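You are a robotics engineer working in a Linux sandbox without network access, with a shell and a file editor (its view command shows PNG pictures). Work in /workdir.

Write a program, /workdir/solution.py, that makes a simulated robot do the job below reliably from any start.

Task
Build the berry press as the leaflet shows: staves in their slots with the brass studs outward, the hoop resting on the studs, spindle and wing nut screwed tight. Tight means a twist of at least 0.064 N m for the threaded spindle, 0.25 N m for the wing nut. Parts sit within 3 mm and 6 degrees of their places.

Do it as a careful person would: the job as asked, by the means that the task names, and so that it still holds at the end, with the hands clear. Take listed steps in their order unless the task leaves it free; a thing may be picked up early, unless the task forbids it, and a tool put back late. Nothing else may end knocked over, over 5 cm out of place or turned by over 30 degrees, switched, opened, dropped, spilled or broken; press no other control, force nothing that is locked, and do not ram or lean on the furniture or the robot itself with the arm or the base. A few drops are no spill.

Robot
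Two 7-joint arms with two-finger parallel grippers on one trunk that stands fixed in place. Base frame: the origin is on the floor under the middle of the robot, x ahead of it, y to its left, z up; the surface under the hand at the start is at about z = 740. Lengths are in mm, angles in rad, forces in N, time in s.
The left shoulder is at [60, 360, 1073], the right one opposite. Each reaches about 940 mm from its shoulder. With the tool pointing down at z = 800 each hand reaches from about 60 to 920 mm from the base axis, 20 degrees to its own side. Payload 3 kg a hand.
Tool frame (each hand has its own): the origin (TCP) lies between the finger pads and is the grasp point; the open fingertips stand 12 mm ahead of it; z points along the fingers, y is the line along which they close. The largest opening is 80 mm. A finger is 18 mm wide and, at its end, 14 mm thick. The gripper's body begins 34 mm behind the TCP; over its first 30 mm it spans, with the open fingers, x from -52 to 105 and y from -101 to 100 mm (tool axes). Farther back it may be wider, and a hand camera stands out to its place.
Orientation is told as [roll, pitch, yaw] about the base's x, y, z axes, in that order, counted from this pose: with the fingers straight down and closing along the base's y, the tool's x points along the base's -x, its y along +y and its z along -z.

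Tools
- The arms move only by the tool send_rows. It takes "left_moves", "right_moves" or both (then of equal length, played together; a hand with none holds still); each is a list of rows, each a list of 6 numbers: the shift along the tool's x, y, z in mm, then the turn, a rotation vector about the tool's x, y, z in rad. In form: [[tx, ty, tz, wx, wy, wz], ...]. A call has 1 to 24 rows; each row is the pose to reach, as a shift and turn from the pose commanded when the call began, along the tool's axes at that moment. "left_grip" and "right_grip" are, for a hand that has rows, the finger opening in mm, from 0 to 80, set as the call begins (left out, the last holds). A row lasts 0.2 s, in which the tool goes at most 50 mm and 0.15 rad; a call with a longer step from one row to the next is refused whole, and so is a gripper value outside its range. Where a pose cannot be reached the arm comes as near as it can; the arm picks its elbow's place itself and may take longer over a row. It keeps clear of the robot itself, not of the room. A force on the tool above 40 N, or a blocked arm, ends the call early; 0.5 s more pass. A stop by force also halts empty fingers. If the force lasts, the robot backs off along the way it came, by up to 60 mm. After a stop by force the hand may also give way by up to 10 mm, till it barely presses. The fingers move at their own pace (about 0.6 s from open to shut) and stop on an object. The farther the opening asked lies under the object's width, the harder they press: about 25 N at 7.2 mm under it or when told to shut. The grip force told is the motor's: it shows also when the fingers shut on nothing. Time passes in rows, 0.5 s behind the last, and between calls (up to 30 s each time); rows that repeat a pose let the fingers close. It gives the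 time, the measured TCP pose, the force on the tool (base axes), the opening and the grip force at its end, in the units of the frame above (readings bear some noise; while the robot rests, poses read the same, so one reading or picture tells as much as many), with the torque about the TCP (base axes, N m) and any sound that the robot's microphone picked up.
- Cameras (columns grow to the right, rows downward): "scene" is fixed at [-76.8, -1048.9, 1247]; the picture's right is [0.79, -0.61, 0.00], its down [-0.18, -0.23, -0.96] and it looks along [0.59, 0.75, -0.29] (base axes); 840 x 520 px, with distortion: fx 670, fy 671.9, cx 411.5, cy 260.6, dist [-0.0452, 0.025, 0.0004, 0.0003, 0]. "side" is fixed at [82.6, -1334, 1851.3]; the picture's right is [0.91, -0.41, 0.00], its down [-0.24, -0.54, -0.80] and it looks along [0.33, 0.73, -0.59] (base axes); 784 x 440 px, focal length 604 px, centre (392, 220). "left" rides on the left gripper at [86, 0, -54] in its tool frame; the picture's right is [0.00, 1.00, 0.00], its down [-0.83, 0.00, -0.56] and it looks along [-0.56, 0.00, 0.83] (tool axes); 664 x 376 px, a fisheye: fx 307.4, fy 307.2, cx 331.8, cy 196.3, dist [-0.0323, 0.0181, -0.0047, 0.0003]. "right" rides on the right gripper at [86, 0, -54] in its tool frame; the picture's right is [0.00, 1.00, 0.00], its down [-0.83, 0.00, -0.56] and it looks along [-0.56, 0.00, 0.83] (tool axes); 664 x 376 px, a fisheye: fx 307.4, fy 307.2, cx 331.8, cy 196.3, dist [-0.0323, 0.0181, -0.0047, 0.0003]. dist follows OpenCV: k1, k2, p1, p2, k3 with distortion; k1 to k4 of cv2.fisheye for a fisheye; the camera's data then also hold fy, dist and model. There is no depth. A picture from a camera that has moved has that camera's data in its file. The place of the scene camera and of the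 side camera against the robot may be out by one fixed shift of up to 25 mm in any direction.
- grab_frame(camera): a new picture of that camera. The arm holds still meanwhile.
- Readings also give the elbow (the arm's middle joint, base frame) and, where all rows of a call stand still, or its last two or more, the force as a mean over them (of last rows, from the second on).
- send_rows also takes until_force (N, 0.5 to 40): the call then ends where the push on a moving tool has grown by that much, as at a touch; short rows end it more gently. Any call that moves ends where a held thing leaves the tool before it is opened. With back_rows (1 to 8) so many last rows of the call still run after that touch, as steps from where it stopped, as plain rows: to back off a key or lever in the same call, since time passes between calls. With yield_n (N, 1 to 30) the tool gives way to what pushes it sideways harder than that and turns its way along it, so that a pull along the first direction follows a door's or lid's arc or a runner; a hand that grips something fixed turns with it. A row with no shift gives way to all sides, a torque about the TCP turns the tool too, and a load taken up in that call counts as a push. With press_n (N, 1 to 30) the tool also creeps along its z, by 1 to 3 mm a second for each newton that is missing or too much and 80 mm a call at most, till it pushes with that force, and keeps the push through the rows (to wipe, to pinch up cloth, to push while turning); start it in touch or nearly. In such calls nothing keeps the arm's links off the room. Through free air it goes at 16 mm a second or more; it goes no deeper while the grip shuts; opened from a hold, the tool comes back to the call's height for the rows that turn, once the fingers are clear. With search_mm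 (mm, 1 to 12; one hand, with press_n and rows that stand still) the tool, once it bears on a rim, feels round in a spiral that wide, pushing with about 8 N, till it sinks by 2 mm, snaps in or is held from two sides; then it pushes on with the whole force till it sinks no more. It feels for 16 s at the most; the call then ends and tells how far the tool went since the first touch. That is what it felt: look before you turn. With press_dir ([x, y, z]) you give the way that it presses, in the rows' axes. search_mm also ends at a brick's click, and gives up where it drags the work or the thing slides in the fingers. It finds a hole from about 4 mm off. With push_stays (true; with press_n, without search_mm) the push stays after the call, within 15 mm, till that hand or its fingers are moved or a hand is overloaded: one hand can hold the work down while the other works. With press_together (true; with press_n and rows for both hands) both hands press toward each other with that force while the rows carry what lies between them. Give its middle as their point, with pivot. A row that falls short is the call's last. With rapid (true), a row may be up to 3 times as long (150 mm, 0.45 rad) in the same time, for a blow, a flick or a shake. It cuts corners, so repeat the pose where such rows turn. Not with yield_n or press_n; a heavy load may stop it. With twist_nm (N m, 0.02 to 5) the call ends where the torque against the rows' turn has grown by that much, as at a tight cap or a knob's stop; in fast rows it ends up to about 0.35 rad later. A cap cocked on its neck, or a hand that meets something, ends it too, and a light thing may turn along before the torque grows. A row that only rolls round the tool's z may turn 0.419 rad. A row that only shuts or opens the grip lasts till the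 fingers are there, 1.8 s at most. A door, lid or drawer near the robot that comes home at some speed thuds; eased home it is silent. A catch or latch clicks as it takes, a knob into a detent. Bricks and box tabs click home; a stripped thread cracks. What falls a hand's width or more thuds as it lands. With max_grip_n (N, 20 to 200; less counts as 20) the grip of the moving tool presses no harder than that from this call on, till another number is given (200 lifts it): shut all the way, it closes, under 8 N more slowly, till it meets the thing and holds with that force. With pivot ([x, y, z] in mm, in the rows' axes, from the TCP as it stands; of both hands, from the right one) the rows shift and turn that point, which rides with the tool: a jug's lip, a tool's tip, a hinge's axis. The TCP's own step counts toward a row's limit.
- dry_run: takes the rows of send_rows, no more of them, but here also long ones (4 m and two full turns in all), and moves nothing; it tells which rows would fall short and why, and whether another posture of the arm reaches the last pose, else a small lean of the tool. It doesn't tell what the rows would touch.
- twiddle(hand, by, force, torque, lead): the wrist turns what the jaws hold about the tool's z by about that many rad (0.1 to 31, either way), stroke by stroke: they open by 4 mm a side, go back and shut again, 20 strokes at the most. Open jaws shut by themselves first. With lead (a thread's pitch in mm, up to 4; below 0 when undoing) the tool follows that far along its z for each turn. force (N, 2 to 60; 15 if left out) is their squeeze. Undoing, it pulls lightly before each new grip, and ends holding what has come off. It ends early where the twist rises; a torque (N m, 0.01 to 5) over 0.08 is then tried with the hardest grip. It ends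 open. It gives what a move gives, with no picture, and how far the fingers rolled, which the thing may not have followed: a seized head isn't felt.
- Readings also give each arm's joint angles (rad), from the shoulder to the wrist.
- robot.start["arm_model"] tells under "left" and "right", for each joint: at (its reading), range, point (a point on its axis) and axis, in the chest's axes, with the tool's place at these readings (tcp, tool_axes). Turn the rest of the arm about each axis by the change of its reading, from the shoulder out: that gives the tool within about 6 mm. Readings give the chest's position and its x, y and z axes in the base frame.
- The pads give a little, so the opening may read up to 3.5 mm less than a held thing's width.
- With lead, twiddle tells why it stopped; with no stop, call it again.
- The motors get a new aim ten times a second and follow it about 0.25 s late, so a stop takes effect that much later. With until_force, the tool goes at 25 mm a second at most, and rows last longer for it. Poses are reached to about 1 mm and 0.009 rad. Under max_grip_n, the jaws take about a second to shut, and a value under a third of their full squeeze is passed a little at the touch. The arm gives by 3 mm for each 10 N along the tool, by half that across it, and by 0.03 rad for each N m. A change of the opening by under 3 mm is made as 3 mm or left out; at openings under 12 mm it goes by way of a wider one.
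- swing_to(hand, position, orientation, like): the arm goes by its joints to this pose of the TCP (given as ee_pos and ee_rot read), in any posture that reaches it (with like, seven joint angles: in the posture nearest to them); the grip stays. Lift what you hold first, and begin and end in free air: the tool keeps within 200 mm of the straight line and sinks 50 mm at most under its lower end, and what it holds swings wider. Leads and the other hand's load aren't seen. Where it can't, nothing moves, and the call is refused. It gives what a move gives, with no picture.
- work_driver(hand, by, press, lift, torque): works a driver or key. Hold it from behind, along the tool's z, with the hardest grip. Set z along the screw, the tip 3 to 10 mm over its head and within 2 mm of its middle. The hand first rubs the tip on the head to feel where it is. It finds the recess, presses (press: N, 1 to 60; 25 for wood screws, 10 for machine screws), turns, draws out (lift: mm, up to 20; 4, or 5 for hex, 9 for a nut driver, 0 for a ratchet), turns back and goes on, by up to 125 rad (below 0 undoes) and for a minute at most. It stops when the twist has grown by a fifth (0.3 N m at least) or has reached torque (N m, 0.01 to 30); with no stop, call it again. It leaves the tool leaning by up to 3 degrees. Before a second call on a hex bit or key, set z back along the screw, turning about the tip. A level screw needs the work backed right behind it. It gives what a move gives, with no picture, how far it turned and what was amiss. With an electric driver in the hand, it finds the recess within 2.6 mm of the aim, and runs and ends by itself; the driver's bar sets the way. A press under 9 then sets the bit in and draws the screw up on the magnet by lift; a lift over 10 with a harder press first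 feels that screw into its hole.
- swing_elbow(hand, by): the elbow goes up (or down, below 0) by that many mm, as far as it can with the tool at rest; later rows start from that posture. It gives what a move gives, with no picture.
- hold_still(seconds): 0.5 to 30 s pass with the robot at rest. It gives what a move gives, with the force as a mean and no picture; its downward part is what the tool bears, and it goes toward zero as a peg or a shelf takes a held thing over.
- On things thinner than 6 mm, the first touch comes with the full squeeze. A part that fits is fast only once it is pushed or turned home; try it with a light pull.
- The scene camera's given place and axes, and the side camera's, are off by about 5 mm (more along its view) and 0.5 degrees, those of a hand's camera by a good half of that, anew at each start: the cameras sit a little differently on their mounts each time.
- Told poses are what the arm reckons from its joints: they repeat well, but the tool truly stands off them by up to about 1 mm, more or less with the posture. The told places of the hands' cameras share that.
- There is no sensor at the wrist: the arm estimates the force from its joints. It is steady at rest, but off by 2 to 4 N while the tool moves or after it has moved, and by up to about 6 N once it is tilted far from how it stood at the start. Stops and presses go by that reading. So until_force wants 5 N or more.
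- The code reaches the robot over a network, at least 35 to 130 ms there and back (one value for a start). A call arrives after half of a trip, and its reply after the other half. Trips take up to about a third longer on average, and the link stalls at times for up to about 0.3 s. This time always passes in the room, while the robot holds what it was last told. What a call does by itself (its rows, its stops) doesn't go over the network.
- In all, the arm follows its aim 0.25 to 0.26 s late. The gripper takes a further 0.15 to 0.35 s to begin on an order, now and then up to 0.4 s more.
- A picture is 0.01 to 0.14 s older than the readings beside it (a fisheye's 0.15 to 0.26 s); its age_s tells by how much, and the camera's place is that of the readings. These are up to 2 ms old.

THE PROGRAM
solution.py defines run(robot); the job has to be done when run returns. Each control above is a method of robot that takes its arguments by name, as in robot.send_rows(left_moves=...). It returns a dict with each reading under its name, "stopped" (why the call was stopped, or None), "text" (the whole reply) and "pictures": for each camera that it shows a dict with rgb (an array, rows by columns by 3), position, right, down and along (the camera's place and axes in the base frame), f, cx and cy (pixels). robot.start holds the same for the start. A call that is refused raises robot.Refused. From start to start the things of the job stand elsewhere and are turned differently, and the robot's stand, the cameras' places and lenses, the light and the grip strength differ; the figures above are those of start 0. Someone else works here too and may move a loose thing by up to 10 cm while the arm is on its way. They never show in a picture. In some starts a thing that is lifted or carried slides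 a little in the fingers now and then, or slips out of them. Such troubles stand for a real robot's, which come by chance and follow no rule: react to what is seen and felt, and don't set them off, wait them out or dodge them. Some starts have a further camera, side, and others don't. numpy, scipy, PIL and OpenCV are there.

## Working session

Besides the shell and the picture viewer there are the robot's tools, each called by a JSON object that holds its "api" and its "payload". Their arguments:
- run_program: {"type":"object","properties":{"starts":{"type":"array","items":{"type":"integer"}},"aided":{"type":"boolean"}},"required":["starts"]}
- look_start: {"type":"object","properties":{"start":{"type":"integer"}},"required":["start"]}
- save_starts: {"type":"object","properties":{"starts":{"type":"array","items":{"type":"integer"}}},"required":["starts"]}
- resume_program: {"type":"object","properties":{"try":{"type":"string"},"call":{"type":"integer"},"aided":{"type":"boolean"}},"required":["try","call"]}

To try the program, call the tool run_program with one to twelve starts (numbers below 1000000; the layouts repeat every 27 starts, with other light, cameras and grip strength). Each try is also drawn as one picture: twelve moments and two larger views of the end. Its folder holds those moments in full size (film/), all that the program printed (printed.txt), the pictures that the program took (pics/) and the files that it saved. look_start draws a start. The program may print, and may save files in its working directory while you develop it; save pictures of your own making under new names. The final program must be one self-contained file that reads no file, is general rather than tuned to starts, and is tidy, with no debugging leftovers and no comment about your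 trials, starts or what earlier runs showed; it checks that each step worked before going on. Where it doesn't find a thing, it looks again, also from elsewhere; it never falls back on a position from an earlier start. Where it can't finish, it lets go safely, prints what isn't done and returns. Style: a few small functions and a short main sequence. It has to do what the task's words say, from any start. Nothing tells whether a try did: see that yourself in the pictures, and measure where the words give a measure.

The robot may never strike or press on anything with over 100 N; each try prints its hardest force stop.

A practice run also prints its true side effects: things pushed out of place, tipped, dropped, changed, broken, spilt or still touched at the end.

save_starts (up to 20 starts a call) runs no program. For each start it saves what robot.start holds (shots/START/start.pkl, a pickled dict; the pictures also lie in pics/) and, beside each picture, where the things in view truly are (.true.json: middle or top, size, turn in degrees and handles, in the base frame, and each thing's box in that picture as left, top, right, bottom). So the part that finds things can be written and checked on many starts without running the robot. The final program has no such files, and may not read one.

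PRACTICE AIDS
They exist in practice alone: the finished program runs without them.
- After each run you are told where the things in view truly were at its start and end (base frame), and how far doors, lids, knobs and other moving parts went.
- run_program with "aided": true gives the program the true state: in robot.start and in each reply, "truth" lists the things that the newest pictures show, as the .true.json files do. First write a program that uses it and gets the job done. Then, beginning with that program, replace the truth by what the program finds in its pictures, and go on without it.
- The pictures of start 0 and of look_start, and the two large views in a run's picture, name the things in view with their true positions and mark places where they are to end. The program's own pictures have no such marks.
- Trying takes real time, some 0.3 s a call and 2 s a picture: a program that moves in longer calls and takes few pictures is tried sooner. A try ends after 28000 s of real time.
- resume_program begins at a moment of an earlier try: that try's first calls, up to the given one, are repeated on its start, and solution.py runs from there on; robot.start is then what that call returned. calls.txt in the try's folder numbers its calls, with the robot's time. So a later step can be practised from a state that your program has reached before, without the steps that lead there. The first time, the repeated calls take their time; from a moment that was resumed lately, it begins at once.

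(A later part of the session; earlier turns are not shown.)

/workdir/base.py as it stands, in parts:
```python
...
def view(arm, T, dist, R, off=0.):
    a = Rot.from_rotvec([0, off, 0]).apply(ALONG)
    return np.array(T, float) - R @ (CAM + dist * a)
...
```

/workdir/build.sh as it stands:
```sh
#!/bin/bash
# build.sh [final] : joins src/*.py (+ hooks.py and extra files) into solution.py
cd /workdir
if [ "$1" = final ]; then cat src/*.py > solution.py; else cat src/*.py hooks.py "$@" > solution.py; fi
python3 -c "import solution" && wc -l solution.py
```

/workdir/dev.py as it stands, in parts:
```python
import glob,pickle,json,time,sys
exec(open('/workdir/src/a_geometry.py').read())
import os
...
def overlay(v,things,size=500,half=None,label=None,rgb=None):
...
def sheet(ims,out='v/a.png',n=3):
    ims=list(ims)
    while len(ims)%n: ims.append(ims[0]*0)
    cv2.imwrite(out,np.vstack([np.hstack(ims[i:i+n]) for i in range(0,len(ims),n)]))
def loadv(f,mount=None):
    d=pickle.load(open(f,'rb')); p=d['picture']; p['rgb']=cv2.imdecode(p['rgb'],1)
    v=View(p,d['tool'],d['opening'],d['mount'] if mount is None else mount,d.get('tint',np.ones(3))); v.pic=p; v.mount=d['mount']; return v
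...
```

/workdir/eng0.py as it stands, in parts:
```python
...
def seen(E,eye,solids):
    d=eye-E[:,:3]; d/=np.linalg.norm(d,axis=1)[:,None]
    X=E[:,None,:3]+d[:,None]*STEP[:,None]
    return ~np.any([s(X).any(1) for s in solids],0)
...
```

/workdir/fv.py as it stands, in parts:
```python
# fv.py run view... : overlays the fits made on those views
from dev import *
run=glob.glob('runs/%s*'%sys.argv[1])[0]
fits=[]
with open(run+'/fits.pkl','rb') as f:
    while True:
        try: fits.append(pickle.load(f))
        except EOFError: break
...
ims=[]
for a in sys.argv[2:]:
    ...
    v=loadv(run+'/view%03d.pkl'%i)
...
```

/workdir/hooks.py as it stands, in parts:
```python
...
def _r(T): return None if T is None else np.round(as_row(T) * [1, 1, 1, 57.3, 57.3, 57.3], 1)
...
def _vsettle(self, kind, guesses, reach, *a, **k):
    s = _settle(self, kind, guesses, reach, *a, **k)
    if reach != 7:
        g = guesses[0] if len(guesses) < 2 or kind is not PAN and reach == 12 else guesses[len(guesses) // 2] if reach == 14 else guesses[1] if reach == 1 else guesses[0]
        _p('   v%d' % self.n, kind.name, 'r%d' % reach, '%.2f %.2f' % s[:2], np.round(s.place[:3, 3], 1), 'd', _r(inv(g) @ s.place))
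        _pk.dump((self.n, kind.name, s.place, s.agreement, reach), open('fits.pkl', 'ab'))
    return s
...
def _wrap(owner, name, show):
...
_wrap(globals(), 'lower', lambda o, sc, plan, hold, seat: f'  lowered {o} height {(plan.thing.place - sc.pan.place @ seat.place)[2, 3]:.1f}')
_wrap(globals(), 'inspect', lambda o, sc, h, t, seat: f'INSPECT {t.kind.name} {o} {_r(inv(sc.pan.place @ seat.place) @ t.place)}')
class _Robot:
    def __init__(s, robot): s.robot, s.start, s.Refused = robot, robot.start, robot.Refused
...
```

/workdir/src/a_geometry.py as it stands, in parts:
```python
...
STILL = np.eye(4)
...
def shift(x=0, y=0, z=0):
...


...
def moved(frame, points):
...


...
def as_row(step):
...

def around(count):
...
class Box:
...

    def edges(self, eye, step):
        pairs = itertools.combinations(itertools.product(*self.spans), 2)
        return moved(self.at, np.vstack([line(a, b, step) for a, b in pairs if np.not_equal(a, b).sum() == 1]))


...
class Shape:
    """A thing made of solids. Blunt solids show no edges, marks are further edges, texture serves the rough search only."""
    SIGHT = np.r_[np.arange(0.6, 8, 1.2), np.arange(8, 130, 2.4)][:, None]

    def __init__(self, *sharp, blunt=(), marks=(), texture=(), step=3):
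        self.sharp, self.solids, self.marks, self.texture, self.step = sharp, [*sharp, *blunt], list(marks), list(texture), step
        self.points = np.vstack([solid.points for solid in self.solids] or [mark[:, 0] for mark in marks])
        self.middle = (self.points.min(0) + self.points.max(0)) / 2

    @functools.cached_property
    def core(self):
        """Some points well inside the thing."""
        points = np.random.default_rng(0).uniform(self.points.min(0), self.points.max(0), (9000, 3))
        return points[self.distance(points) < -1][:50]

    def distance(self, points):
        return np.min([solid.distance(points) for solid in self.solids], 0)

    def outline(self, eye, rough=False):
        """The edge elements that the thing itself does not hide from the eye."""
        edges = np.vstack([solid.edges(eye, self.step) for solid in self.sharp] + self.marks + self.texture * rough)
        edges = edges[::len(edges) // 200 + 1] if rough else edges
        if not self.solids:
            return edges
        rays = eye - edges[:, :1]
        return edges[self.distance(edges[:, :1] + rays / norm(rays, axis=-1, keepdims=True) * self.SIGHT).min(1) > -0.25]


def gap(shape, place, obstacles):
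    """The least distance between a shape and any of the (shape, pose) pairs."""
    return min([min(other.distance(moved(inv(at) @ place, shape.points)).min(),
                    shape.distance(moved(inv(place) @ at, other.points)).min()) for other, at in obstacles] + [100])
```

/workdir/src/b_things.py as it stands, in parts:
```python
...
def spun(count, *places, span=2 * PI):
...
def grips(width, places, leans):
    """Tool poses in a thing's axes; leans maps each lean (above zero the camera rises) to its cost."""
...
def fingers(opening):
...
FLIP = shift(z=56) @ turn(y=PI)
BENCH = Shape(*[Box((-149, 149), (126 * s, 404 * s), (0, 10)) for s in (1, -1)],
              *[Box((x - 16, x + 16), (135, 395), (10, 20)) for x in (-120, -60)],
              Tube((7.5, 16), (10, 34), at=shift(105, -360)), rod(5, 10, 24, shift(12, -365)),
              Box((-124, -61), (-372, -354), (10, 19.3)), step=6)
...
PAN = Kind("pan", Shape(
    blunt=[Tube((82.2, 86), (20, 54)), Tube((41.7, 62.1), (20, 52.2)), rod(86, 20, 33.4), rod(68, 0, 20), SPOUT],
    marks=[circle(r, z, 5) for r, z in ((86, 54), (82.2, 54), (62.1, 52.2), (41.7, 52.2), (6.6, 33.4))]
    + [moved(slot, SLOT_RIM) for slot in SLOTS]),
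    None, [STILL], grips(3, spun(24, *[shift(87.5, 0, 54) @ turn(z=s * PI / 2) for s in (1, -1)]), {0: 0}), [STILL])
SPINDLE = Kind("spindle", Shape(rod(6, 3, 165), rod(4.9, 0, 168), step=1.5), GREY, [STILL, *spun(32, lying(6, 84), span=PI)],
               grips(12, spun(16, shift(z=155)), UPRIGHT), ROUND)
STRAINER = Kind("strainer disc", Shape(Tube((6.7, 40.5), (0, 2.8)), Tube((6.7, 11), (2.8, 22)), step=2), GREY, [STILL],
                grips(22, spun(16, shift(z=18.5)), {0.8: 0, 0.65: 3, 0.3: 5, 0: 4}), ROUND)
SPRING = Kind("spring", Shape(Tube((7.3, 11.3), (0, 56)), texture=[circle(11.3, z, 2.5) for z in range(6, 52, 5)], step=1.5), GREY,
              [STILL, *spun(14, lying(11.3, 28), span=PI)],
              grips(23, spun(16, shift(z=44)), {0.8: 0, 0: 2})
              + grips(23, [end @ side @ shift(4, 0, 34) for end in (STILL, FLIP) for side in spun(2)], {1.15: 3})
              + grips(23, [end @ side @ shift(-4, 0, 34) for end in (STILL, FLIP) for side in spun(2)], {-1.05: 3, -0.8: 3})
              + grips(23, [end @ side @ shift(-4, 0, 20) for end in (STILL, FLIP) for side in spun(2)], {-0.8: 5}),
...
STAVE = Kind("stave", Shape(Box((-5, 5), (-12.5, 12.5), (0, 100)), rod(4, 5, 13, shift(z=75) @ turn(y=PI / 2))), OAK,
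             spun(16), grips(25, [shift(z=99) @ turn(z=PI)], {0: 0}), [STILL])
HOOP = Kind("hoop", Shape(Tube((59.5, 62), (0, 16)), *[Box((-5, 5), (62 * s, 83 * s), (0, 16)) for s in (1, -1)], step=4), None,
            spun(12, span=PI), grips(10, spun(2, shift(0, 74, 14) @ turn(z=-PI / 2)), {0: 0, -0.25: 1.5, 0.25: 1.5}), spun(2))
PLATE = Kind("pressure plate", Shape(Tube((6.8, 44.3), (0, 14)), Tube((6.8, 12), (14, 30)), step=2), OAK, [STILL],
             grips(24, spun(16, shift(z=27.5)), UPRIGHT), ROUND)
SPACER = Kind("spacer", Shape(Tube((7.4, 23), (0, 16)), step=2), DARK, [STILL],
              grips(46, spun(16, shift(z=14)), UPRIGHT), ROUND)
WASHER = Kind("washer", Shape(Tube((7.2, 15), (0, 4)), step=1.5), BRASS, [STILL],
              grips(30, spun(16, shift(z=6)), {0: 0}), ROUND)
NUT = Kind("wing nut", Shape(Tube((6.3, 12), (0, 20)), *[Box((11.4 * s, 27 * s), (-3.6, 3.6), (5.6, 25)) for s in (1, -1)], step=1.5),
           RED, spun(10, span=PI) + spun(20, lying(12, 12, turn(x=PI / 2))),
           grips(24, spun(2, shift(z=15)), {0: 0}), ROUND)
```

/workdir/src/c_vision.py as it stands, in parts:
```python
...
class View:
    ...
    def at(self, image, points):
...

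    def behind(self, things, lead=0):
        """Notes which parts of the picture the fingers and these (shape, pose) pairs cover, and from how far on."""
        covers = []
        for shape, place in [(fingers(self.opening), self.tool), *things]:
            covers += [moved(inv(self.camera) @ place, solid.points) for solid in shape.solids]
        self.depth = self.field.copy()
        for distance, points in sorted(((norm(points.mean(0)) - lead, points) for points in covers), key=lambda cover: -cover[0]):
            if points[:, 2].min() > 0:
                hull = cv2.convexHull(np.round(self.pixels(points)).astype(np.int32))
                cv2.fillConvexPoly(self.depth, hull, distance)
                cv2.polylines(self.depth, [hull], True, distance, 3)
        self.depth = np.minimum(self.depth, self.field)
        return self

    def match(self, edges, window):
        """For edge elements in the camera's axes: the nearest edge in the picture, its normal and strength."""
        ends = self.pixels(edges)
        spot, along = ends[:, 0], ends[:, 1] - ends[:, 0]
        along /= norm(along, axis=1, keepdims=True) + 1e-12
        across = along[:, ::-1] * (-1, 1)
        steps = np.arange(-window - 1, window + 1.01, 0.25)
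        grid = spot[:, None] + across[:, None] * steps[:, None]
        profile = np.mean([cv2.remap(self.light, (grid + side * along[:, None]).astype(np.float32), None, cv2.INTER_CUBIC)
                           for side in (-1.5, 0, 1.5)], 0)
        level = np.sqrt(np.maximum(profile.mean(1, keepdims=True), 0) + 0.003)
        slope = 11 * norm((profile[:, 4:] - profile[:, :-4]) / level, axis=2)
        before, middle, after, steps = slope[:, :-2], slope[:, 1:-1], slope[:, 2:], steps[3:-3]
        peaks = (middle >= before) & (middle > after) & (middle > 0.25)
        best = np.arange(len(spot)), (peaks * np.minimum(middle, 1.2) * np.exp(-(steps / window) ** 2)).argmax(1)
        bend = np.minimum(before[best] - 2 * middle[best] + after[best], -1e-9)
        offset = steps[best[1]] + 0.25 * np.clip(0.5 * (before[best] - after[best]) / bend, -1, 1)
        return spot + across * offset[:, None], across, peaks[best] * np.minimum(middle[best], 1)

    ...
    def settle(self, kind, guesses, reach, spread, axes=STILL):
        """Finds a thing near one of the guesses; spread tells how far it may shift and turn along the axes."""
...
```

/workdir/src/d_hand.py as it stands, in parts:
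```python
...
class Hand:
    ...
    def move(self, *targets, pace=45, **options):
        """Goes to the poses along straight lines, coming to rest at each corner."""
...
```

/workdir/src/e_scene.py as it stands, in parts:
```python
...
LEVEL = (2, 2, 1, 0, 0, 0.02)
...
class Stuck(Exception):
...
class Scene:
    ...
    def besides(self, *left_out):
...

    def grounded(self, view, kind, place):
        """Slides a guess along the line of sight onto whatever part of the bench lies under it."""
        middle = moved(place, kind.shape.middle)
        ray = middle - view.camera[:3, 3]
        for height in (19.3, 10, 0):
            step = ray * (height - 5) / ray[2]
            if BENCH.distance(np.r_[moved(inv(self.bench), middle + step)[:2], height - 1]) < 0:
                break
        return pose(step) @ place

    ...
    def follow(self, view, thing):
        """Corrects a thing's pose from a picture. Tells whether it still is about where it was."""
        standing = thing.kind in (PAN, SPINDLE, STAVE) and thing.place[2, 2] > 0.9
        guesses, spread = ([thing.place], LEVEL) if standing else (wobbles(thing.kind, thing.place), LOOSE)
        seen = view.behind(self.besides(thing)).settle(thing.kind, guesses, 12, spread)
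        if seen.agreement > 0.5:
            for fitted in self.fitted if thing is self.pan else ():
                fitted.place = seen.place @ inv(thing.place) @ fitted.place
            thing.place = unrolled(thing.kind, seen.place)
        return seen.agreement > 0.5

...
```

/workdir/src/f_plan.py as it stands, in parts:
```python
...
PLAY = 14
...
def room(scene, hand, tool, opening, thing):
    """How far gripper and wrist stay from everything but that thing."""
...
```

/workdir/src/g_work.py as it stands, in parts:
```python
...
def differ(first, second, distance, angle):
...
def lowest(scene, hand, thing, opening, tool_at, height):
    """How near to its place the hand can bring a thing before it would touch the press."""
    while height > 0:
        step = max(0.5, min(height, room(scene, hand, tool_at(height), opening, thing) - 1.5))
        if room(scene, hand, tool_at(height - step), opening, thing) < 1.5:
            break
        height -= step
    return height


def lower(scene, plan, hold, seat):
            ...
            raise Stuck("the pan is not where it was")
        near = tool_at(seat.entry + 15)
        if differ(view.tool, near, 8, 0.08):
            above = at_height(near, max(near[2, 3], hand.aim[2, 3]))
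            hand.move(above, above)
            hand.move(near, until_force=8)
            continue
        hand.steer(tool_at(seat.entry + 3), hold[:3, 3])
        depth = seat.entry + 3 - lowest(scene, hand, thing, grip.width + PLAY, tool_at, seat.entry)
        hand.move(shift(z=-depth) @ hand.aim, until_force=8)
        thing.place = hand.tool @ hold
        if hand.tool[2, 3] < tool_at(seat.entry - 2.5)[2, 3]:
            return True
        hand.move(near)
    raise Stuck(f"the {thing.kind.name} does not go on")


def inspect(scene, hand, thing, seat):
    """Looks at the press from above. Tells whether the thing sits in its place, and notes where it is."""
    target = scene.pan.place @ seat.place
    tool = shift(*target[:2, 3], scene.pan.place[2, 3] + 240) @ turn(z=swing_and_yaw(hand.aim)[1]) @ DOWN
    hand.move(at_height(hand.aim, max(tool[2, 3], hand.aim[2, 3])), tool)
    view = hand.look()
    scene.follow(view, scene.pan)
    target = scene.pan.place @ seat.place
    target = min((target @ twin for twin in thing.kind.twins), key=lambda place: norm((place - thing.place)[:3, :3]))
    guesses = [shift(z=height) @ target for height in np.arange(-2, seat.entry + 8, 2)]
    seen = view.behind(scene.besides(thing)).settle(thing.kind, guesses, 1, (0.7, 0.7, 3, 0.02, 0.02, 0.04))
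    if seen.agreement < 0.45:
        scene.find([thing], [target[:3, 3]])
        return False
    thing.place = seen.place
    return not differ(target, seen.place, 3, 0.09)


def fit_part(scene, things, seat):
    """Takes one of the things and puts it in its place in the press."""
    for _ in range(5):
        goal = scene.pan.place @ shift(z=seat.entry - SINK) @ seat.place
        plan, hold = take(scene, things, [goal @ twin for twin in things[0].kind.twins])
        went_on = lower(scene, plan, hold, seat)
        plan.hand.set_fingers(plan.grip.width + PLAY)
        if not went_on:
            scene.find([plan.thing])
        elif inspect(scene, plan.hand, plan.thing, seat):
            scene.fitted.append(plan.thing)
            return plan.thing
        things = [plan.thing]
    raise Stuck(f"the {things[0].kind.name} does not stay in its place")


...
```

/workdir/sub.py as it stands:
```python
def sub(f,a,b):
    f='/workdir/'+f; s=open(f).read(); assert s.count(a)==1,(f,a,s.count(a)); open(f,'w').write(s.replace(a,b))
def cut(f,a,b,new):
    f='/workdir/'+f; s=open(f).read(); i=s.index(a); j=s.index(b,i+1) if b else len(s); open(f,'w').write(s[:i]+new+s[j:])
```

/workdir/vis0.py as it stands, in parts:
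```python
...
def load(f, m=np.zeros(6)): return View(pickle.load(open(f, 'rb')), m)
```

View /workdir/v/a.png

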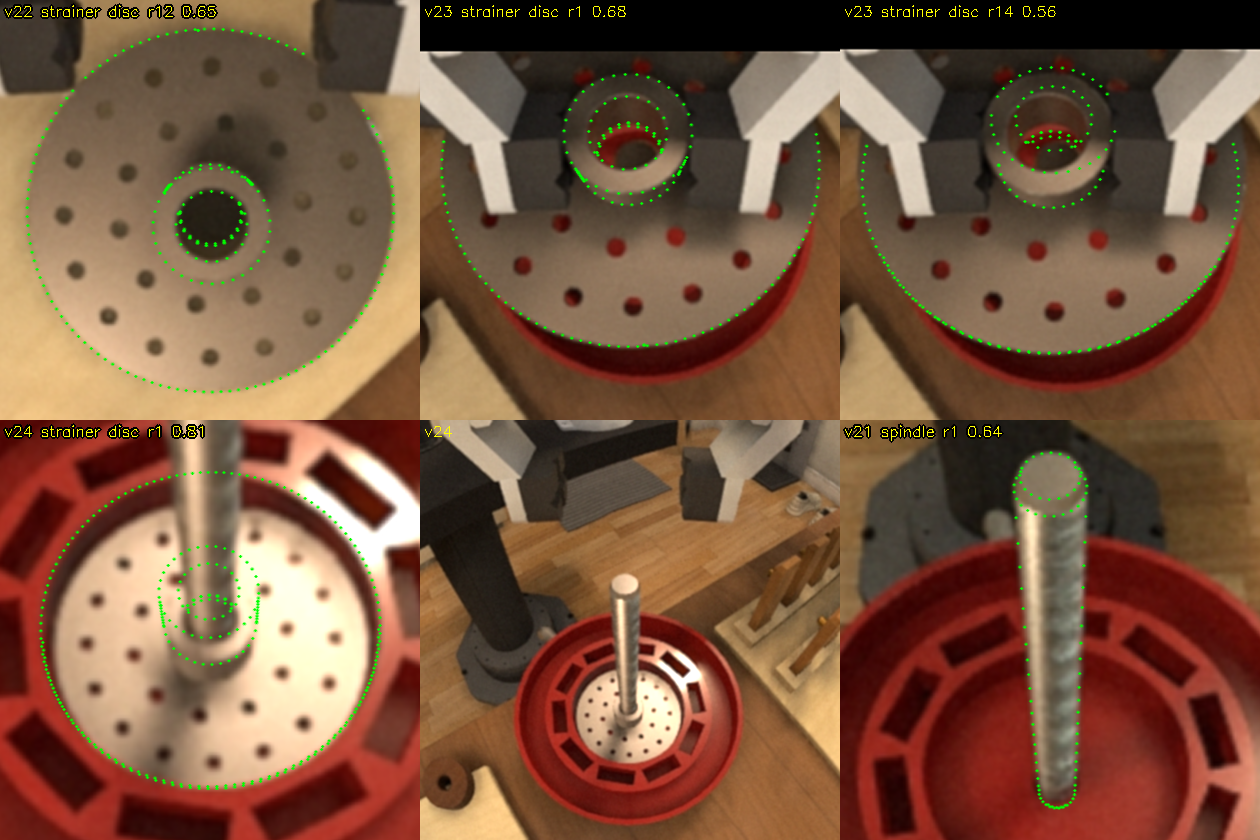

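```bash
cd /workdir && python3 - <<'E'
from sub import *
sub('src/a_geometry.py','''    def edges(self, eye, step):
        pairs =''','''    def crossing(self, start, rays, spans):
        near, far = np.sort([(bound - start) / (rays + 1e-9) for bound in spans.T], 0)
        return near.max(-1), far.min(-1)

    def entry(self, eye, rays):
        """How far from the eye each ray gets in under the surface; infinite where it passes by."""
        near, far = self.crossing(moved(self.back, eye), rays @ self.at[:3, :3], self.spans + (0.25, -0.25))
        return np.where((near < far) & (near > 0), near, np.inf)

    def edges(self, eye, step):
        pairs =''')
sub('src/a_geometry.py','''    def edges(self, eye, step):
        radii, heights = self.spans''','''    def crossing(self, start, rays, spans):
        near, far = super().crossing(start[2:], rays[..., 2:], spans[1:])
        pace = norm(rays[..., :2], axis=-1) + 1e-9
        nearest = -rays[..., :2] @ start[:2] / pace
        hole, wall = [np.sqrt(np.maximum(max(r, 0) ** 2 - start[:2] @ start[:2] + nearest ** 2, 0)) for r in spans[0]]
        near = np.maximum(near, (nearest - wall) / pace)
        return np.where(abs(near * pace - nearest) < hole, (nearest + hole) / pace, near), np.minimum(far, (nearest + wall) / pace)

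    def edges(self, eye, step):
        radii, heights = self.spans''')
sub('src/a_geometry.py',"    SIGHT = np.r_[np.arange(0.6, 8, 1.2), np.arange(8, 130, 2.4)][:, None]\n","")
cut('src/a_geometry.py',"        if not self.solids:\n","\n\ndef gap(","""        ranges = norm(edges[:, 0] - eye, axis=1)
        rays = (edges[:, 0] - eye) / ranges[:, None]
        return edges[np.min([solid.entry(eye, rays) for solid in self.solids] + [ranges], 0) >= ranges]
""")
cut('src/c_vision.py',"    def behind(","    def match(",'''    @functools.cached_property
    def rays(self):
        """The line of sight of each pixel, in the camera's axes."""
        spots = (np.indices(self.field.shape)[::-1].transpose(1, 2, 0) - self.centre) / self.focus
        radius, angles = norm(spots, axis=2, keepdims=True) + 1e-9, np.linspace(0, 1.5, 60)
        radii = (self.pixels(np.c_[np.sin(angles), 0 * angles, np.cos(angles)]) - self.centre)[:, 0] / self.focus[0]
        angle = np.interp(radius, radii, angles)
        return np.dstack([spots / radius * np.sin(angle), np.cos(angle)])

    def behind(self, things, lead=-6):
        """Notes which parts of the picture the fingers and these (shape, pose) pairs cover, and from how far on."""
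        self.depth = self.field.copy()
        for shape, place in [(fingers(self.opening), self.tool), *things]:
            camera = inv(place) @ self.camera
            for solid in shape.solids:
                pixels = self.pixels(moved(inv(camera), solid.points))
                (left, top), (right, bottom) = np.maximum([pixels.min(0) - 2, pixels.max(0) + 3], 0).astype(int)
                area = np.s_[top:bottom, left:right]
                self.depth[area] = np.minimum(self.depth[area], solid.entry(camera[:3, 3], self.rays[area] @ camera[:3, :3].T) - lead)
        self.depth = cv2.erode(self.depth, np.ones((3, 3)))
        return self

''')
E
cat > t21.py <<'E'
from dev import *
run='runs/020_start66'
KINDS={k.name:k for k in (PAN,SPINDLE,STRAINER,SPRING,STAVE,HOOP,PLATE,SPACER,WASHER,NUT)}
def st(i):
    d=pickle.load(open(run+'/view%03d.pkl'%i,'rb')); return loadv(run+'/view%03d.pkl'%i),d
def others(d,name): return [(KINDS[n].shape,p) for n,p,f in d['things'] if n!=name and p is not None]+[(BENCH,d['bench'])]
ims=[]
v,d=st(17); P=[p for n,p,f in d['things'] if n=='spindle'][0]
t=time.time(); v.behind(others(d,'spindle')); print(time.time()-t)
s=v.settle(SPINDLE,[P],12,LEVEL); print(P[:3,3],s.score,s.agreement,s.place[:3,3]); ims.append(overlay(v,[(SPINDLE.shape,s.place)],size=420))
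v,d=st(24); t=time.time(); v.behind(others(d,'strainer disc')); print(time.time()-t); pan=d['things'][0][1]
s=v.settle(STRAINER,[pan@shift(z=33.4)],0,(0.7, 0.7, 1.5, 0.02, 0.02, 0.04)); print('%.2f %.2f'%s[:2],as_row(inv(pan)@s.place)); ims.append(overlay(v,[(STRAINER.shape,s.place)],size=420))
ims.append(cv2.resize(cv2.applyColorMap(np.clip(v.depth/2,0,255).astype(np.uint8),cv2.COLORMAP_JET)[::-1,::-1][:,144:520],(420,420)))
sheet(ims)
E
python3 t21.py
```

```text
0.09264945983886719
[ 844.098 -311.426  749.283] 0.5905333605943603 0.6682514083863 [ 846.83 -307.96  749.26]
0.09752941131591797
0.42 0.83 [ 0.256  0.609 31.854  0.016 -0.005 -0.001]
```

View /workdir/v/a.png

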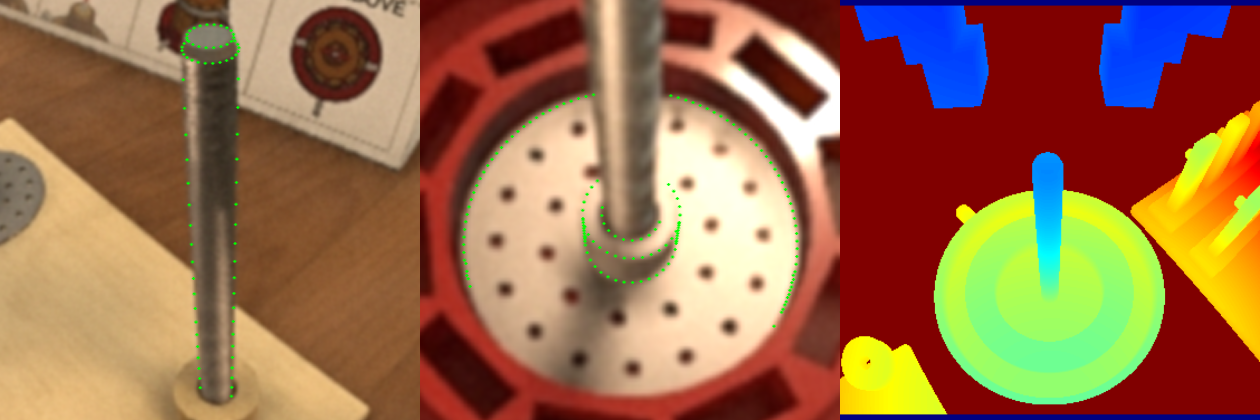

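```bash
cd /workdir && python3 - <<'E'
from sub import *
sub('src/e_scene.py','''    def grounded(''','''    def around(self, thing):
        return [(BENCH, self.bench), *self.besides(thing)]

    def grounded(''')
sub('src/e_scene.py',"seen = view.behind(self.besides(thing)).settle","seen = view.behind(self.around(thing)).settle")
cut('src/g_work.py',"    guesses = [shift(z=height) @ target","def fit_part(",'''    seen = view.behind(scene.besides(thing)).settle(thing.kind, [target], 0, (0.7, 0.7, 1.5, 0.02, 0.02, 0.04))
    if seen.agreement < 0.55 or differ(target, seen.place, 3, 0.09):
        raise Stuck("not seated")
    thing.place = target
    return True


''')
sub('hooks.py',"guesses[1] if reach == 1 else guesses[0]","guesses[0]")
sub('hooks.py',"_wrap(globals(), 'inspect', lambda o, sc, h, t, seat: f'INSPECT {t.kind.name} {o} {_r(inv(sc.pan.place @ seat.place) @ t.place)}')\n","")
E
./build.sh
```

```text
1021 solution.py
```

{"api": "run_program", "payload": {"starts": [66]}}

```text
start 66: the program ran to its end; ended at 356 s after 148 calls; force stops 0; side effects: bp spring on the floor; picture: runs/021_start66/film.png
truly, at the start (base frame, mm): berry press pan middle [795.0, 39.0, 767.0], turned -85.0 degrees; oak stave middle [614.0, 419.0, 800.0], turned -90.0 degrees; oak stave middle [614.0, 367.0, 800.0], turned -90.0 degrees; oak stave middle [614.0, 315.0, 800.0], turned -90.0 degrees; oak stave middle [614.0, 263.0, 800.0], turned -90.0 degrees; oak stave middle [614.0, 211.0, 800.0], turned -90.0 degrees; oak stave middle [674.0, 419.0, 800.0], turned -90.0 degrees; oak stave middle [674.0, 367.0, 800.0], turned -90.0 degrees; oak stave middle [674.0, 315.0, 800.0], turned -90.0 degrees; oak stave middle [674.0, 263.0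, 800.0], turned -90.0 degrees; oak stave middle [674.0, 211.0, 800.0], turned -90.0 degrees; steel hoop middle [800.0, 315.0, 758.0], turned -90.0 degrees; strainer disc middle [835.0, -130.0, 761.0], turned -90.0 degrees; return spring middle [750.0, -315.0, 778.0], turned -90.0 degrees; pressure plate middle [715.0, -132.0, 765.0], turned -90.0 degrees; dark spacer middle [798.0, -376.0, 753.0], turned 103.0 degrees
truly, at the end (base frame, mm): berry press pan middle [608.0, 44.0, 767.0], turned -80.0 degrees; oak stave middle [614.0, 419.0, 800.0], turned -90.0 degrees; oak stave middle [614.0, 367.0, 800.0], turned -90.0 degrees; oak stave middle [614.0, 315.0, 800.0], turned -90.0 degrees; oak stave middle [614.0, 263.0, 800.0], turned -90.0 degrees; oak stave middle [614.0, 211.0, 800.0], turned -90.0 degrees; oak stave middle [674.0, 419.0, 800.0], turned -90.0 degrees; oak stave middle [674.0, 367.0, 800.0], turned -90.0 degrees; oak stave middle [674.0, 315.0, 800.0], turned -90.0 degrees; oak stave middle [674.0, 263.0, 800.0], turned -90.0 degrees; oak stave middle [674.0, 211.0, 800.0], turned -90.0 degrees; steel hoop middle [800.0, 315.0, 758.0], turned -90.0 degrees; strainer disc middle [624.0, 47.0, 785.0], turned -107.0 degrees; return spring middle [329.0, 357.0, 11.0], turned 163.0 degrees; pressure plate middle [714.0, -134.0, 765.0], turned -91.0 degrees; dark spacer middle [797.0, -377.0, 753.0], turned 105.0 degrees
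iss [-0.03  0.29 -0.31] rot [-0.4  0.1 -0.1]
[100 241s]   ! twid l  [624.1, 47.0, 918.7] [-1.7, 0.3, 0.0] 19.5 {'fingers rolled': 18.85, 'strokes': 7}
[101 277s]   ! twid l the twist at the wrist rose to the torque asked for [623.7, 47.0, 916.4] [-0.6, -0.1, -1.5] 19.5 {'fingers rolled': 5.445, 'strokes': 4}
[105 281s]    v21 pan r12 0.74 0.97 [624.7  47.  740. ] d [-1.2 -0.2  0.2  0.   0.   0.2]
[105 281s]    v21 spindle r0 0.47 0.66 [623.6  47.2 763.4] d [-0.9  0.8  1.8  0.2  0.2  0. ]
[105 281s] plan strainer disc right cost 1.2 at [ 834. -132.  750.] lean 0.81>0.80 wound 0.7>0.4
[112 296s]    v22 strainer disc r12 0.69 0.71 [ 834.9 -129.5  751.7] d [0.8 2.8 1.8 0.1 1.  0.2]
[115 301s]   took, opening 21.7 off [ 0.2 -0.8  0.4 -0.  -0.  -0.2]
[119 307s]    v23 strainer disc r1 0.37 0.71 [624.2  47.  944.2] d [-0.7 -0.6 -0.8 -0.  -0.4  0. ]
[119 307s]    v23 strainer disc r14 0.43 0.50 [625.   45.8 937.6] d [  0.4  -1.6  -7.4 -10.2 -11.7   0.1]
[119 307s]    v23 pan r12 0.26 0.96 [624.1  47.5 740.4] d [ 0.5 -0.6  0.4  0.   0.   0.1]
[124 315s]   steer miss [ 0.03  0.23 -0.2 ] rot [-0.1 -0.   0. ]
[124 315s]   lowest 46.9 of 156.2
[125 321s]   lowered True height 46.9
[129 326s]    v24 pan r12 0.67 0.98 [624.1  46.8 740.2] d [ 0.1  0.6 -0.2  0.   0.  -0.3]
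[129 326s]    v24 strainer disc r0 0.41 0.84 [624.8  47.5 772.5] d [ 0.5  0.8 -1.   0.7 -0.7 -0.1]
[129 326s] plan spring right cost 0.2 at [ 751. -318.  749.] lean 0.82>0.80 wound 0.3>0.4
[133 332s]    v25 spring r12 0.69 0.74 [ 751.3 -325.3  749.6] d [ -0.9  -7.6   0.6 -10.5   1.    6. ]
[136 337s]   took, opening 21.1 off [-0.1 -0.3  0.5  0.1  0.1 -0. ]
[140 342s]    v26 spring r1 0.44 0.52 [623.9  48.6 942.9] d [ 0.5  1.1 -3.4  0.3 -1.1 -0. ]
[140 342s]    v26 spring r14 0.67 0.51 [611.5  65.1 942.4] d [-9.  19.5 -3.9 18.7  8.8  0.2]
[140 342s]    v26 pan r12 0.50 0.97 [624.3  47.5 740.5] d [-0.3 -0.7  0.4  0.   0.   0.2]
[143 347s]   steer miss [ 0.28 -0.07 -0.04] rot [-0.3  0.1  0.2]
[143 347s]   lowest -0.3 of 134.2
[144 351s]   ! send r F touch [624.4, 46.9, 974.8] [-1.6, 1.7, -1.3] 21.1 
[144 351s]   lowered True height 130.9
[145 352s]   ! send r  [624.4, 46.9, 974.7] [-1.7, 1.4, -1.3] 36.9 {'heard': 'thud'}
[146 354s]   ! send r  [624.1, 47.1, 980.6] [1.8, -0.4, 0.7] 36.9 {'heard': 'thud'}
[148 355s]    v27 pan r12 0.74 0.98 [623.9  46.9 739.9] d [ 0.4  0.6 -0.6  0.   0.  -0.1]
[148 355s]    v27 spring r0 0.23 0.39 [623.8  47.3 796.5] d [-0.   0.5  1.2  0.5 -0.2  0. ]
Not finished: not seated
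```

```bash
cd /workdir && python3 fv.py 021 25 25f 26 26f 27f && cut -c1-150 runs/021_start66/printed.txt | grep -n spring
```

```text
13:[23 44s]   search v6 spring 0.54 0.78 [ 751.5 -317.7  748.9   -0.7   -0.9    5.6]
58:[129 326s] plan spring right cost 0.2 at [ 751. -318.  749.] lean 0.82>0.80 wound 0.3>0.4
59:[133 332s]    v25 spring r12 0.69 0.74 [ 751.3 -325.3  749.6] d [ -0.9  -7.6   0.6 -10.5   1.    6. ]
61:[140 342s]    v26 spring r1 0.44 0.52 [623.9  48.6 942.9] d [ 0.5  1.1 -3.4  0.3 -1.1 -0. ]
62:[140 342s]    v26 spring r14 0.67 0.51 [611.5  65.1 942.4] d [-9.  19.5 -3.9 18.7  8.8  0.2]
71:[148 355s]    v27 spring r0 0.23 0.39 [623.8  47.3 796.5] d [-0.   0.5  1.2  0.5 -0.2  0. ]
```

View /workdir/v/a.png

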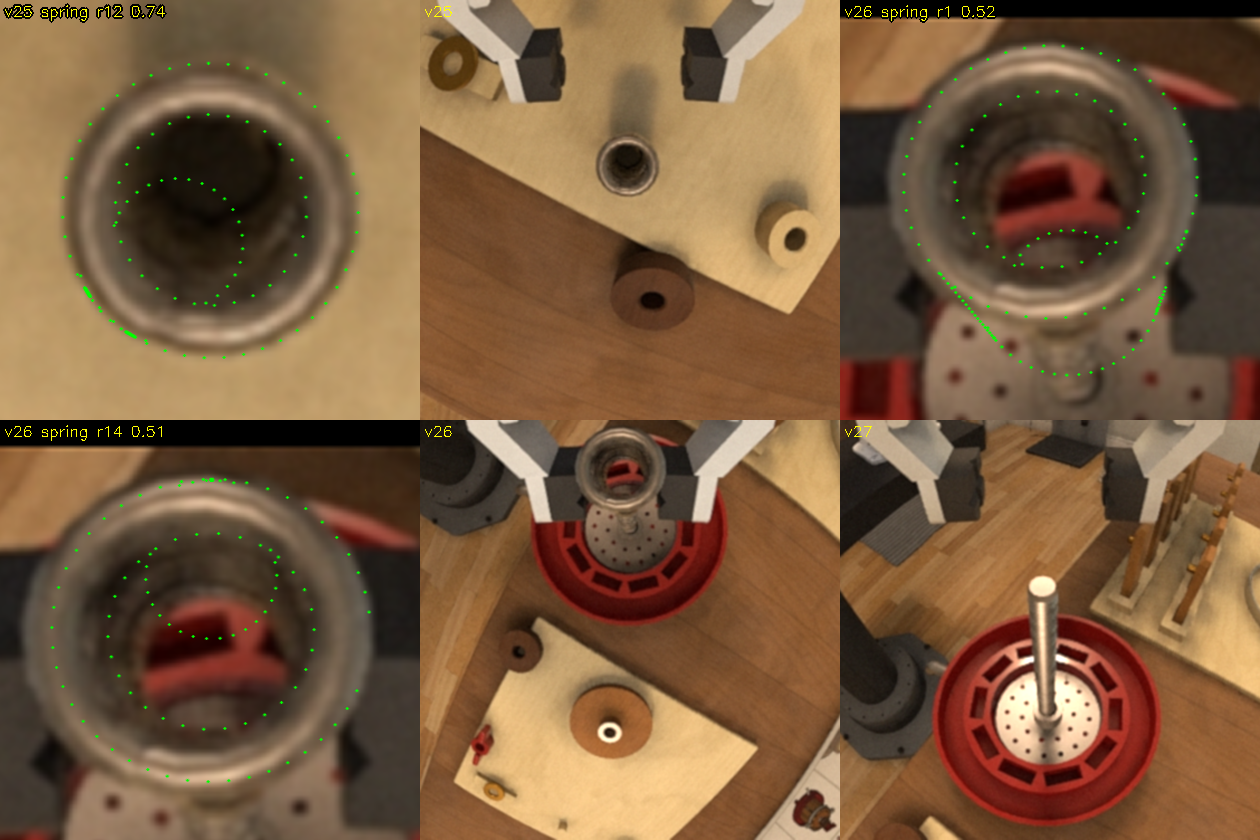

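```bash
cd /workdir && python3 - <<'E'
from sub import *
sub('src/b_things.py','''              grips(23, spun(16, shift(z=44)), {0.8: 0, 0: 2})
              + grips(23, [end @ side @ shift(4, 0, 34) for end in (STILL, FLIP) for side in spun(2)], {1.15: 3})
''','''              grips(23, spun(16, shift(z=44)), {0: 0, -0.25: 1, 0.25: 2, -0.5: 2})
''')
sub('src/g_work.py','''        depth = seat.entry + 3 - lowest(scene, hand, thing, grip.width + PLAY, tool_at, seat.entry)
        hand.move(shift(z=-depth) @ hand.aim, until_force=8)
        thing.place = hand.tool @ hold
        if hand.tool[2, 3] < tool_at(seat.entry - 2.5)[2, 3]:
''','''        height = lowest(scene, hand, thing, grip.width + PLAY, tool_at, seat.entry)
        hand.move(shift(z=height - seat.entry - 3) @ hand.aim, until_force=8)
        thing.place = hand.tool @ hold
        if hand.tool[2, 3] < tool_at(max(height + 2, seat.entry - 12))[2, 3]:
''')
sub('src/g_work.py',"        step = max(0.5, min(height, room(scene, hand, tool_at(height), opening, thing) - 1.5))","        step = min(height, max(0.5, room(scene, hand, tool_at(height), opening, thing) - 1.5))")
E
./build.sh
```

```text
1020 solution.py
```

{"api": "run_program", "payload": {"starts": [66]}}

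```text
start 66: the program ran to its end; ended at 873 s after 479 calls; force stops 0; side effects: none; picture: runs/022_start66/film.png
truly, at the start (base frame, mm): berry press pan middle [795.0, 39.0, 767.0], turned -85.0 degrees; oak stave middle [614.0, 419.0, 800.0], turned -90.0 degrees; oak stave middle [614.0, 367.0, 800.0], turned -90.0 degrees; oak stave middle [614.0, 315.0, 800.0], turned -90.0 degrees; oak stave middle [614.0, 263.0, 800.0], turned -90.0 degrees; oak stave middle [614.0, 211.0, 800.0], turned -90.0 degrees; oak stave middle [674.0, 419.0, 800.0], turned -90.0 degrees; oak stave middle [674.0, 367.0, 800.0], turned -90.0 degrees; oak stave middle [674.0, 315.0, 800.0], turned -90.0 degrees; oak stave middle [674.0, 263.0, 800.0], turned -90.0 degrees; oak stave middle [674.0, 211.0, 800.0], turned -90.0 degrees; steel hoop middle [800.0, 315.0, 758.0], turned -90.0 degrees; strainer disc middle [835.0, -130.0, 761.0], turned -90.0 degrees; return spring middle [750.0, -315.0, 778.0], turned -90.0 degrees; pressure plate middle [715.0, -132.0, 765.0], turned -90.0 degrees; dark spacer middle [798.0, -376.0, 753.0], turned 103.0 degrees
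truly, at the end (base frame, mm): berry press pan middle [608.0, 48.0, 767.0], turned -80.0 degrees; oak stave middle [664.0, 13.0, 824.0], turned 46.0 degrees; oak stave middle [634.0, -3.0, 824.0], turned 10.0 degrees; oak stave middle [648.0, 100.0, 824.0], turned 154.0 degrees; oak stave middle [614.0, 263.0, 800.0], turned -91.0 degrees; oak stave middle [569.0, 58.0, 824.0], turned -98.0 degrees; oak stave middle [678.0, 43.0, 824.0], turned 81.0 degrees; oak stave middle [672.0, 76.0, 824.0], turned 118.0 degrees; oak stave middle [600.0, 1.0, 824.0], turned -27.0 degrees; oak stave middle [575.0, 24.0, 824.0], turned -62.0 degrees; oak stave middle [614.0, 105.0, 824.0], turned -170.0 degrees; steel hoop middle [800.0, 315.0, 758.0], turned -90.0 degrees; strainer disc middle [624.0, 51.0, 785.0], turned -102.0 degrees; return spring middle [624.0, 51.0, 824.0], turned -102.0 degrees; pressure plate middle [715.0, -132.0, 765.0], turned -90.0 degrees; dark spacer middle [798.0, -376.0, 753.0], turned 103.0 degrees
 944.6] d [-0.9 -0.2 -0.   0.2  0.8  0.1]
[399 734s]    v69 pan r12 0.44 0.91 [624.4  50.  740.3] d [-0.   0.6 -0.2  0.   0.  -0. ]
[403 743s]    v70 stave r1 0.56 0.76 [573.8  56.7 807.8] d [-0.1 -0.  -0.1  0.1 -0.   0.2]
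[403 743s]    v70 stave r14 0.57 0.76 [573.8  56.7 807.8] d [-0.1 -0.  -0.1  0.1 -0.   0.2]
[403 743s]    v70 pan r12 0.41 0.91 [624.   50.2 740.6] d [ 0.3 -0.3  0.3  0.   0.   0. ]
[408 751s]   steer miss [ 0.04 -0.09  0.16] rot [-0.   0.1 -0.2]
[408 751s]   lowest 14.7 of 18.2
[409 752s]   lowered True height 15.0
[413 756s]    v71 pan r12 0.40 0.85 [624.   50.1 740.4] d [ 0.1  0.1 -0.1  0.   0.   0.1]
[413 756s]    v71 stave r0 0.49 0.71 [573.5  56.5 774.7] d [-0.3  0.2  0.3  0.3  0.2 -0.1]
[413 756s] plan stave left cost 4.9 at [618. 263. 762.] lean 0.02>0.00 wound -2.2>0.5
[418 764s]    v72 stave r12 0.50 0.50 [620.1 263.1 761.8] d [ 2.5 -0.1 -0.3  0.   0.   0.1]
[422 772s]   search v73 stave 0.65 0.75 [617.1 263.2 762.   -0.1  -1.5  -2.2]
[422 772s] plan stave left cost 4.9 at [617. 263. 762.] lean 0.03>0.00 wound -2.2>0.5
[426 784s]    v74 stave r12 0.49 0.49 [620.3 263.  761.8] d [ 3.2 -0.1 -0.2  0.  -0.   0.5]
[430 791s]   search v75 stave 0.61 0.70 [616.3 262.9 764.2   0.    1.5  -2.4]
[430 791s] plan stave left cost 4.9 at [616. 263. 764.] lean 0.03>0.00 wound -2.2>0.5
[434 803s]    v76 stave r12 0.52 0.45 [619.1 263.1 762.8] d [ 2.8  0.3 -1.4 -0.  -0.   0.2]
[438 811s]   search v77 stave 0.64 0.72 [617.  263.  762.9  -0.   -1.5  -2.5]
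[438 811s] plan stave left cost 4.9 at [617. 263. 763.] lean 0.03>0.00 wound -2.2>0.5
[442 822s]    v78 stave r12 0.50 0.53 [620.2 263.1 764.2] d [ 3.3  0.2  1.2  0.  -0.   0.7]
[447 828s] plan stave left cost 4.5 at [620. 263. 764.] lean 0.03>0.00 wound -2.2>0.5
[450 830s]    v79 stave r12 0.47 0.49 [620.7 262.8 764.6] d [ 0.5 -0.3  0.4  0.  -0.   0.3]
[454 838s]   search v80 stave 0.63 0.76 [617.4 263.5 761.7   0.2  -1.4  -2.9]
[454 838s] plan stave left cost 4.9 at [617. 263. 762.] lean 0.03>0.00 wound -2.2>0.5
[458 849s]    v81 stave r12 0.49 0.52 [620.1 263.2 761.8] d [ 2.8 -0.2 -0.   0.   0.   0.5]
[463 856s] plan stave left cost 4.6 at [620. 263. 762.] lean 0.03>0.00 wound -2.2>0.5
[466 858s]    v82 stave r12 0.48 0.50 [620.5 263.  762.1] d [ 0.4 -0.1  0.4  0.   0.   0.6]
[471 864s] plan stave left cost 4.5 at [620. 263. 762.] lean 0.03>0.00 wound -2.2>0.5
[474 866s]    v83 stave r12 0.50 0.56 [620.2 262.9 762.5] d [-0.3 -0.1  0.4  0.   0.   0.5]
Not finished: the stave cannot be gripped
```

```bash
cd /workdir && python3 fv.py 022 72 72f 70 71 71f && cut -c1-150 runs/022_start66/printed.txt | grep -E "plan|stave r12|stave r0|lowered|!|spring" | sed -n 6,70p
```

```text
[103 240s]   ! twid l  [624.4, 50.3, 919.3] [-2.1, -0.1, 0.3] 19.5 {'fingers rolled': 18.85, 'strokes': 7}
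[104 276s]   ! twid l the twist at the wrist rose to the torque asked for [623.6, 50.5, 917.6] [-1.3, -0.2, -1.0] 19.5 {'fingers rolled': 5.445, 'stro
[108 279s] plan strainer disc right cost 1.4 at [ 835. -132.  749.] lean 0.81>0.80 wound 0.8>0.4
[129 320s]   lowered True height 48.2
[133 325s] plan spring right cost 0.2 at [ 751. -318.  749.] lean 0.04>0.00 wound 0.8>-0.1
[137 330s]    v26 spring r12 0.67 0.67 [ 750.3 -316.2  748.2] d [-0.7  1.9 -1.  -3.   1.2 -5.8]
[144 341s]    v27 spring r1 0.50 0.46 [623.5  51.  946.3] d [-0.6  1.2  1.6  0.8  0.1  0. ]
[144 341s]    v27 spring r14 0.53 0.43 [625.2  56.8 941.7] d [-0.2  7.2 -3.   1.   0.6  0. ]
[147 348s]   ! send r F touch [623.8, 51.0, 918.9] [1.2, 5.5, -2.9] 22.9 
[147 348s]   lowered True height 81.3
[151 352s]    v28 spring r0 0.53 0.73 [624.5  50.8 795.3] d [ 0.3  0.4 -0.3  1.  -0.3 -0. ]
[151 352s] plan stave left cost 7.6 at [619. 418. 750.] lean 0.00>0.00 wound 0.7>-2.6
[156 361s]    v29 stave r12 0.55 0.62 [618.  419.4 751.2] d [ 1.5 -1.4  1.1  0.   0.   0. ]
[173 391s]   lowered True height 14.6
[177 395s]    v32 stave r0 0.56 0.76 [662.5  15.2 774.6] d [ 0.6  0.4  0.6  0.2 -0.5  0.4]
[177 395s] plan stave left cost 6.0 at [679. 418. 750.] lean 0.00>0.00 wound 0.7>-2.0
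[182 406s]    v33 stave r12 0.58 0.60 [678.1 419.1 751.3] d [ 1.4 -1.3  1.2  0.   0.   0.3]
[198 434s]   ! send l F touch [675.9, 43.8, 893.0] [0.6, 1.7, -0.2] 23.9 
[204 440s]   lowered True height 18.4
[208 444s]    v37 stave r0 0.55 0.71 [676.   43.5 774.7] d [ 0.7 -0.1  0.7  0.1 -0.5 -0.5]
[208 444s] plan stave left cost 12.1 at [619. 366. 750.] lean 0.00>0.00 wound 0.8>3.1
[213 453s]    v38 stave r12 0.56 0.63 [618.4 367.4 751.2] d [ 1.  -1.4  1.2  0.   0.   0.3]
[230 482s]   lowered True height 18.4
[234 485s]    v41 stave r0 0.57 0.78 [633.5  -1.2 774.6] d [ 0.8 -0.1  0.6  0.1 -0.8 -0.1]
[234 485s] plan stave left cost 5.3 at [679. 366. 750.] lean 0.00>0.00 wound 0.8>-1.4
[238 492s]    v42 stave r12 0.59 0.65 [678.3 367.3 751.3] d [ 1.1 -1.4  1.3  0.   0.   0.4]
[253 518s]   lowered True height 17.2
[257 522s]    v45 stave r0 0.53 0.66 [670.6  75.2 774.3] d [ 1.  -0.   0.3 -0.1 -0.9 -0.7]
[257 522s] plan stave left cost 7.4 at [679. 314. 750.] lean 0.00>0.00 wound 0.9>2.5
[261 530s]    v46 stave r12 0.50 0.60 [678.2 315.1 751.6] d [ 1.  -1.3  1.5  0.   0.   0.2]
[279 558s]   lowered True height 18.0
[283 562s]    v49 stave r0 0.47 0.71 [601.8   3.5 774.9] d [ 0.4 -0.2  0.6  0.1 -0.3 -0.2]
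[283 562s] plan stave left cost 5.0 at [619. 314. 750.] lean 0.00>0.00 wound 0.9>-0.8
[287 568s]    v50 stave r12 0.52 0.59 [618.3 314.9 751. ] d [ 0.9 -1.   1.   0.   0.   0.2]
[300 590s]   lowered True height 15.2
[304 594s]    v53 stave r0 0.54 0.72 [646.7  96.7 774.4] d [ 0.4 -0.2 -0.   0.2 -0.2  0.3]
[304 594s] plan stave left cost 5.8 at [679. 262. 750.] lean 0.00>0.00 wound 0.9>1.9
[308 601s]    v54 stave r12 0.50 0.59 [678.4 263.1 751.3] d [ 0.7 -1.3  1.2  0.   0.   0.3]
[326 630s]   lowered True height 13.8
[330 633s]    v57 stave r0 0.41 0.72 [579.2  25.2 774.2] d [ 0.3  0.5 -0.   0.4 -0.4  0.3]
[330 633s] plan stave left cost 3.4 at [679. 210. 750.] lean 0.00>0.00 wound 1.0>-0.2
[334 638s]    v58 stave r12 0.56 0.64 [678.3 210.9 751.4] d [ 0.6 -1.   1.4  0.   0.   0.3]
[352 668s]   lowered True height 15.5
[356 671s]    v61 stave r0 0.51 0.76 [615.5 101.  774.3] d [ 0.  -0.5 -0.1 -0.2 -0.4  0.5]
[356 671s] plan stave left cost 5.2 at [619. 262. 750.] lean 0.00>0.00 wound 1.0>1.2
[360 677s]    v62 stave r12 0.49 0.48 [619.6 262.9 753.6] d [-0.5 -0.9  3.6  0.   0.   0.6]
[364 681s] plan stave left cost 5.9 at [617. 263. 763.] lean 0.02>0.00 wound -2.2>1.2
[368 691s]    v64 stave r12 0.48 0.54 [620.3 262.8 762.6] d [ 3.5 -0.4 -0.5  0.  -0.   1. ]
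[373 698s] plan stave left cost 5.7 at [620. 263. 763.] lean 0.02>0.00 wound -2.2>1.2
[376 701s]    v65 stave r12 0.49 0.51 [620.3 263.1 762.6] d [ 0.   0.3  0.   0.  -0.   1. ]
[381 708s] plan stave left cost 5.5 at [620. 263. 763.] lean 0.02>0.00 wound -2.2>1.2
[384 710s]    v66 stave r12 0.52 0.46 [621.  262.8 760.3] d [ 0.6 -0.3 -2.4 -0.   0.  -0.3]
[388 717s] plan stave left cost 6.0 at [619. 210. 750.] lean 0.00>0.00 wound 1.0>1.2
[392 725s]    v68 stave r12 0.52 0.60 [618.2 210.8 751.5] d [ 0.8 -0.8  1.5  0.   0.   0.2]
[409 752s]   lowered True height 15.0
[413 756s]    v71 stave r0 0.49 0.71 [573.5  56.5 774.7] d [-0.3  0.2  0.3  0.3  0.2 -0.1]
[413 756s] plan stave left cost 4.9 at [618. 263. 762.] lean 0.02>0.00 wound -2.2>0.5
[418 764s]    v72 stave r12 0.50 0.50 [620.1 263.1 761.8] d [ 2.5 -0.1 -0.3  0.   0.   0.1]
[422 772s] plan stave left cost 4.9 at [617. 263. 762.] lean 0.03>0.00 wound -2.2>0.5
[426 784s]    v74 stave r12 0.49 0.49 [620.3 263.  761.8] d [ 3.2 -0.1 -0.2  0.  -0.   0.5]
[430 791s] plan stave left cost 4.9 at [616. 263. 764.] lean 0.03>0.00 wound -2.2>0.5
[434 803s]    v76 stave r12 0.52 0.45 [619.1 263.1 762.8] d [ 2.8  0.3 -1.4 -0.  -0.   0.2]
[438 811s] plan stave left cost 4.9 at [617. 263. 763.] lean 0.03>0.00 wound -2.2>0.5
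[442 822s]    v78 stave r12 0.50 0.53 [620.2 263.1 764.2] d [ 3.3  0.2  1.2  0.  -0.   0.7]
[447 828s] plan stave left cost 4.5 at [620. 263. 764.] lean 0.03>0.00 wound -2.2>0.5
```

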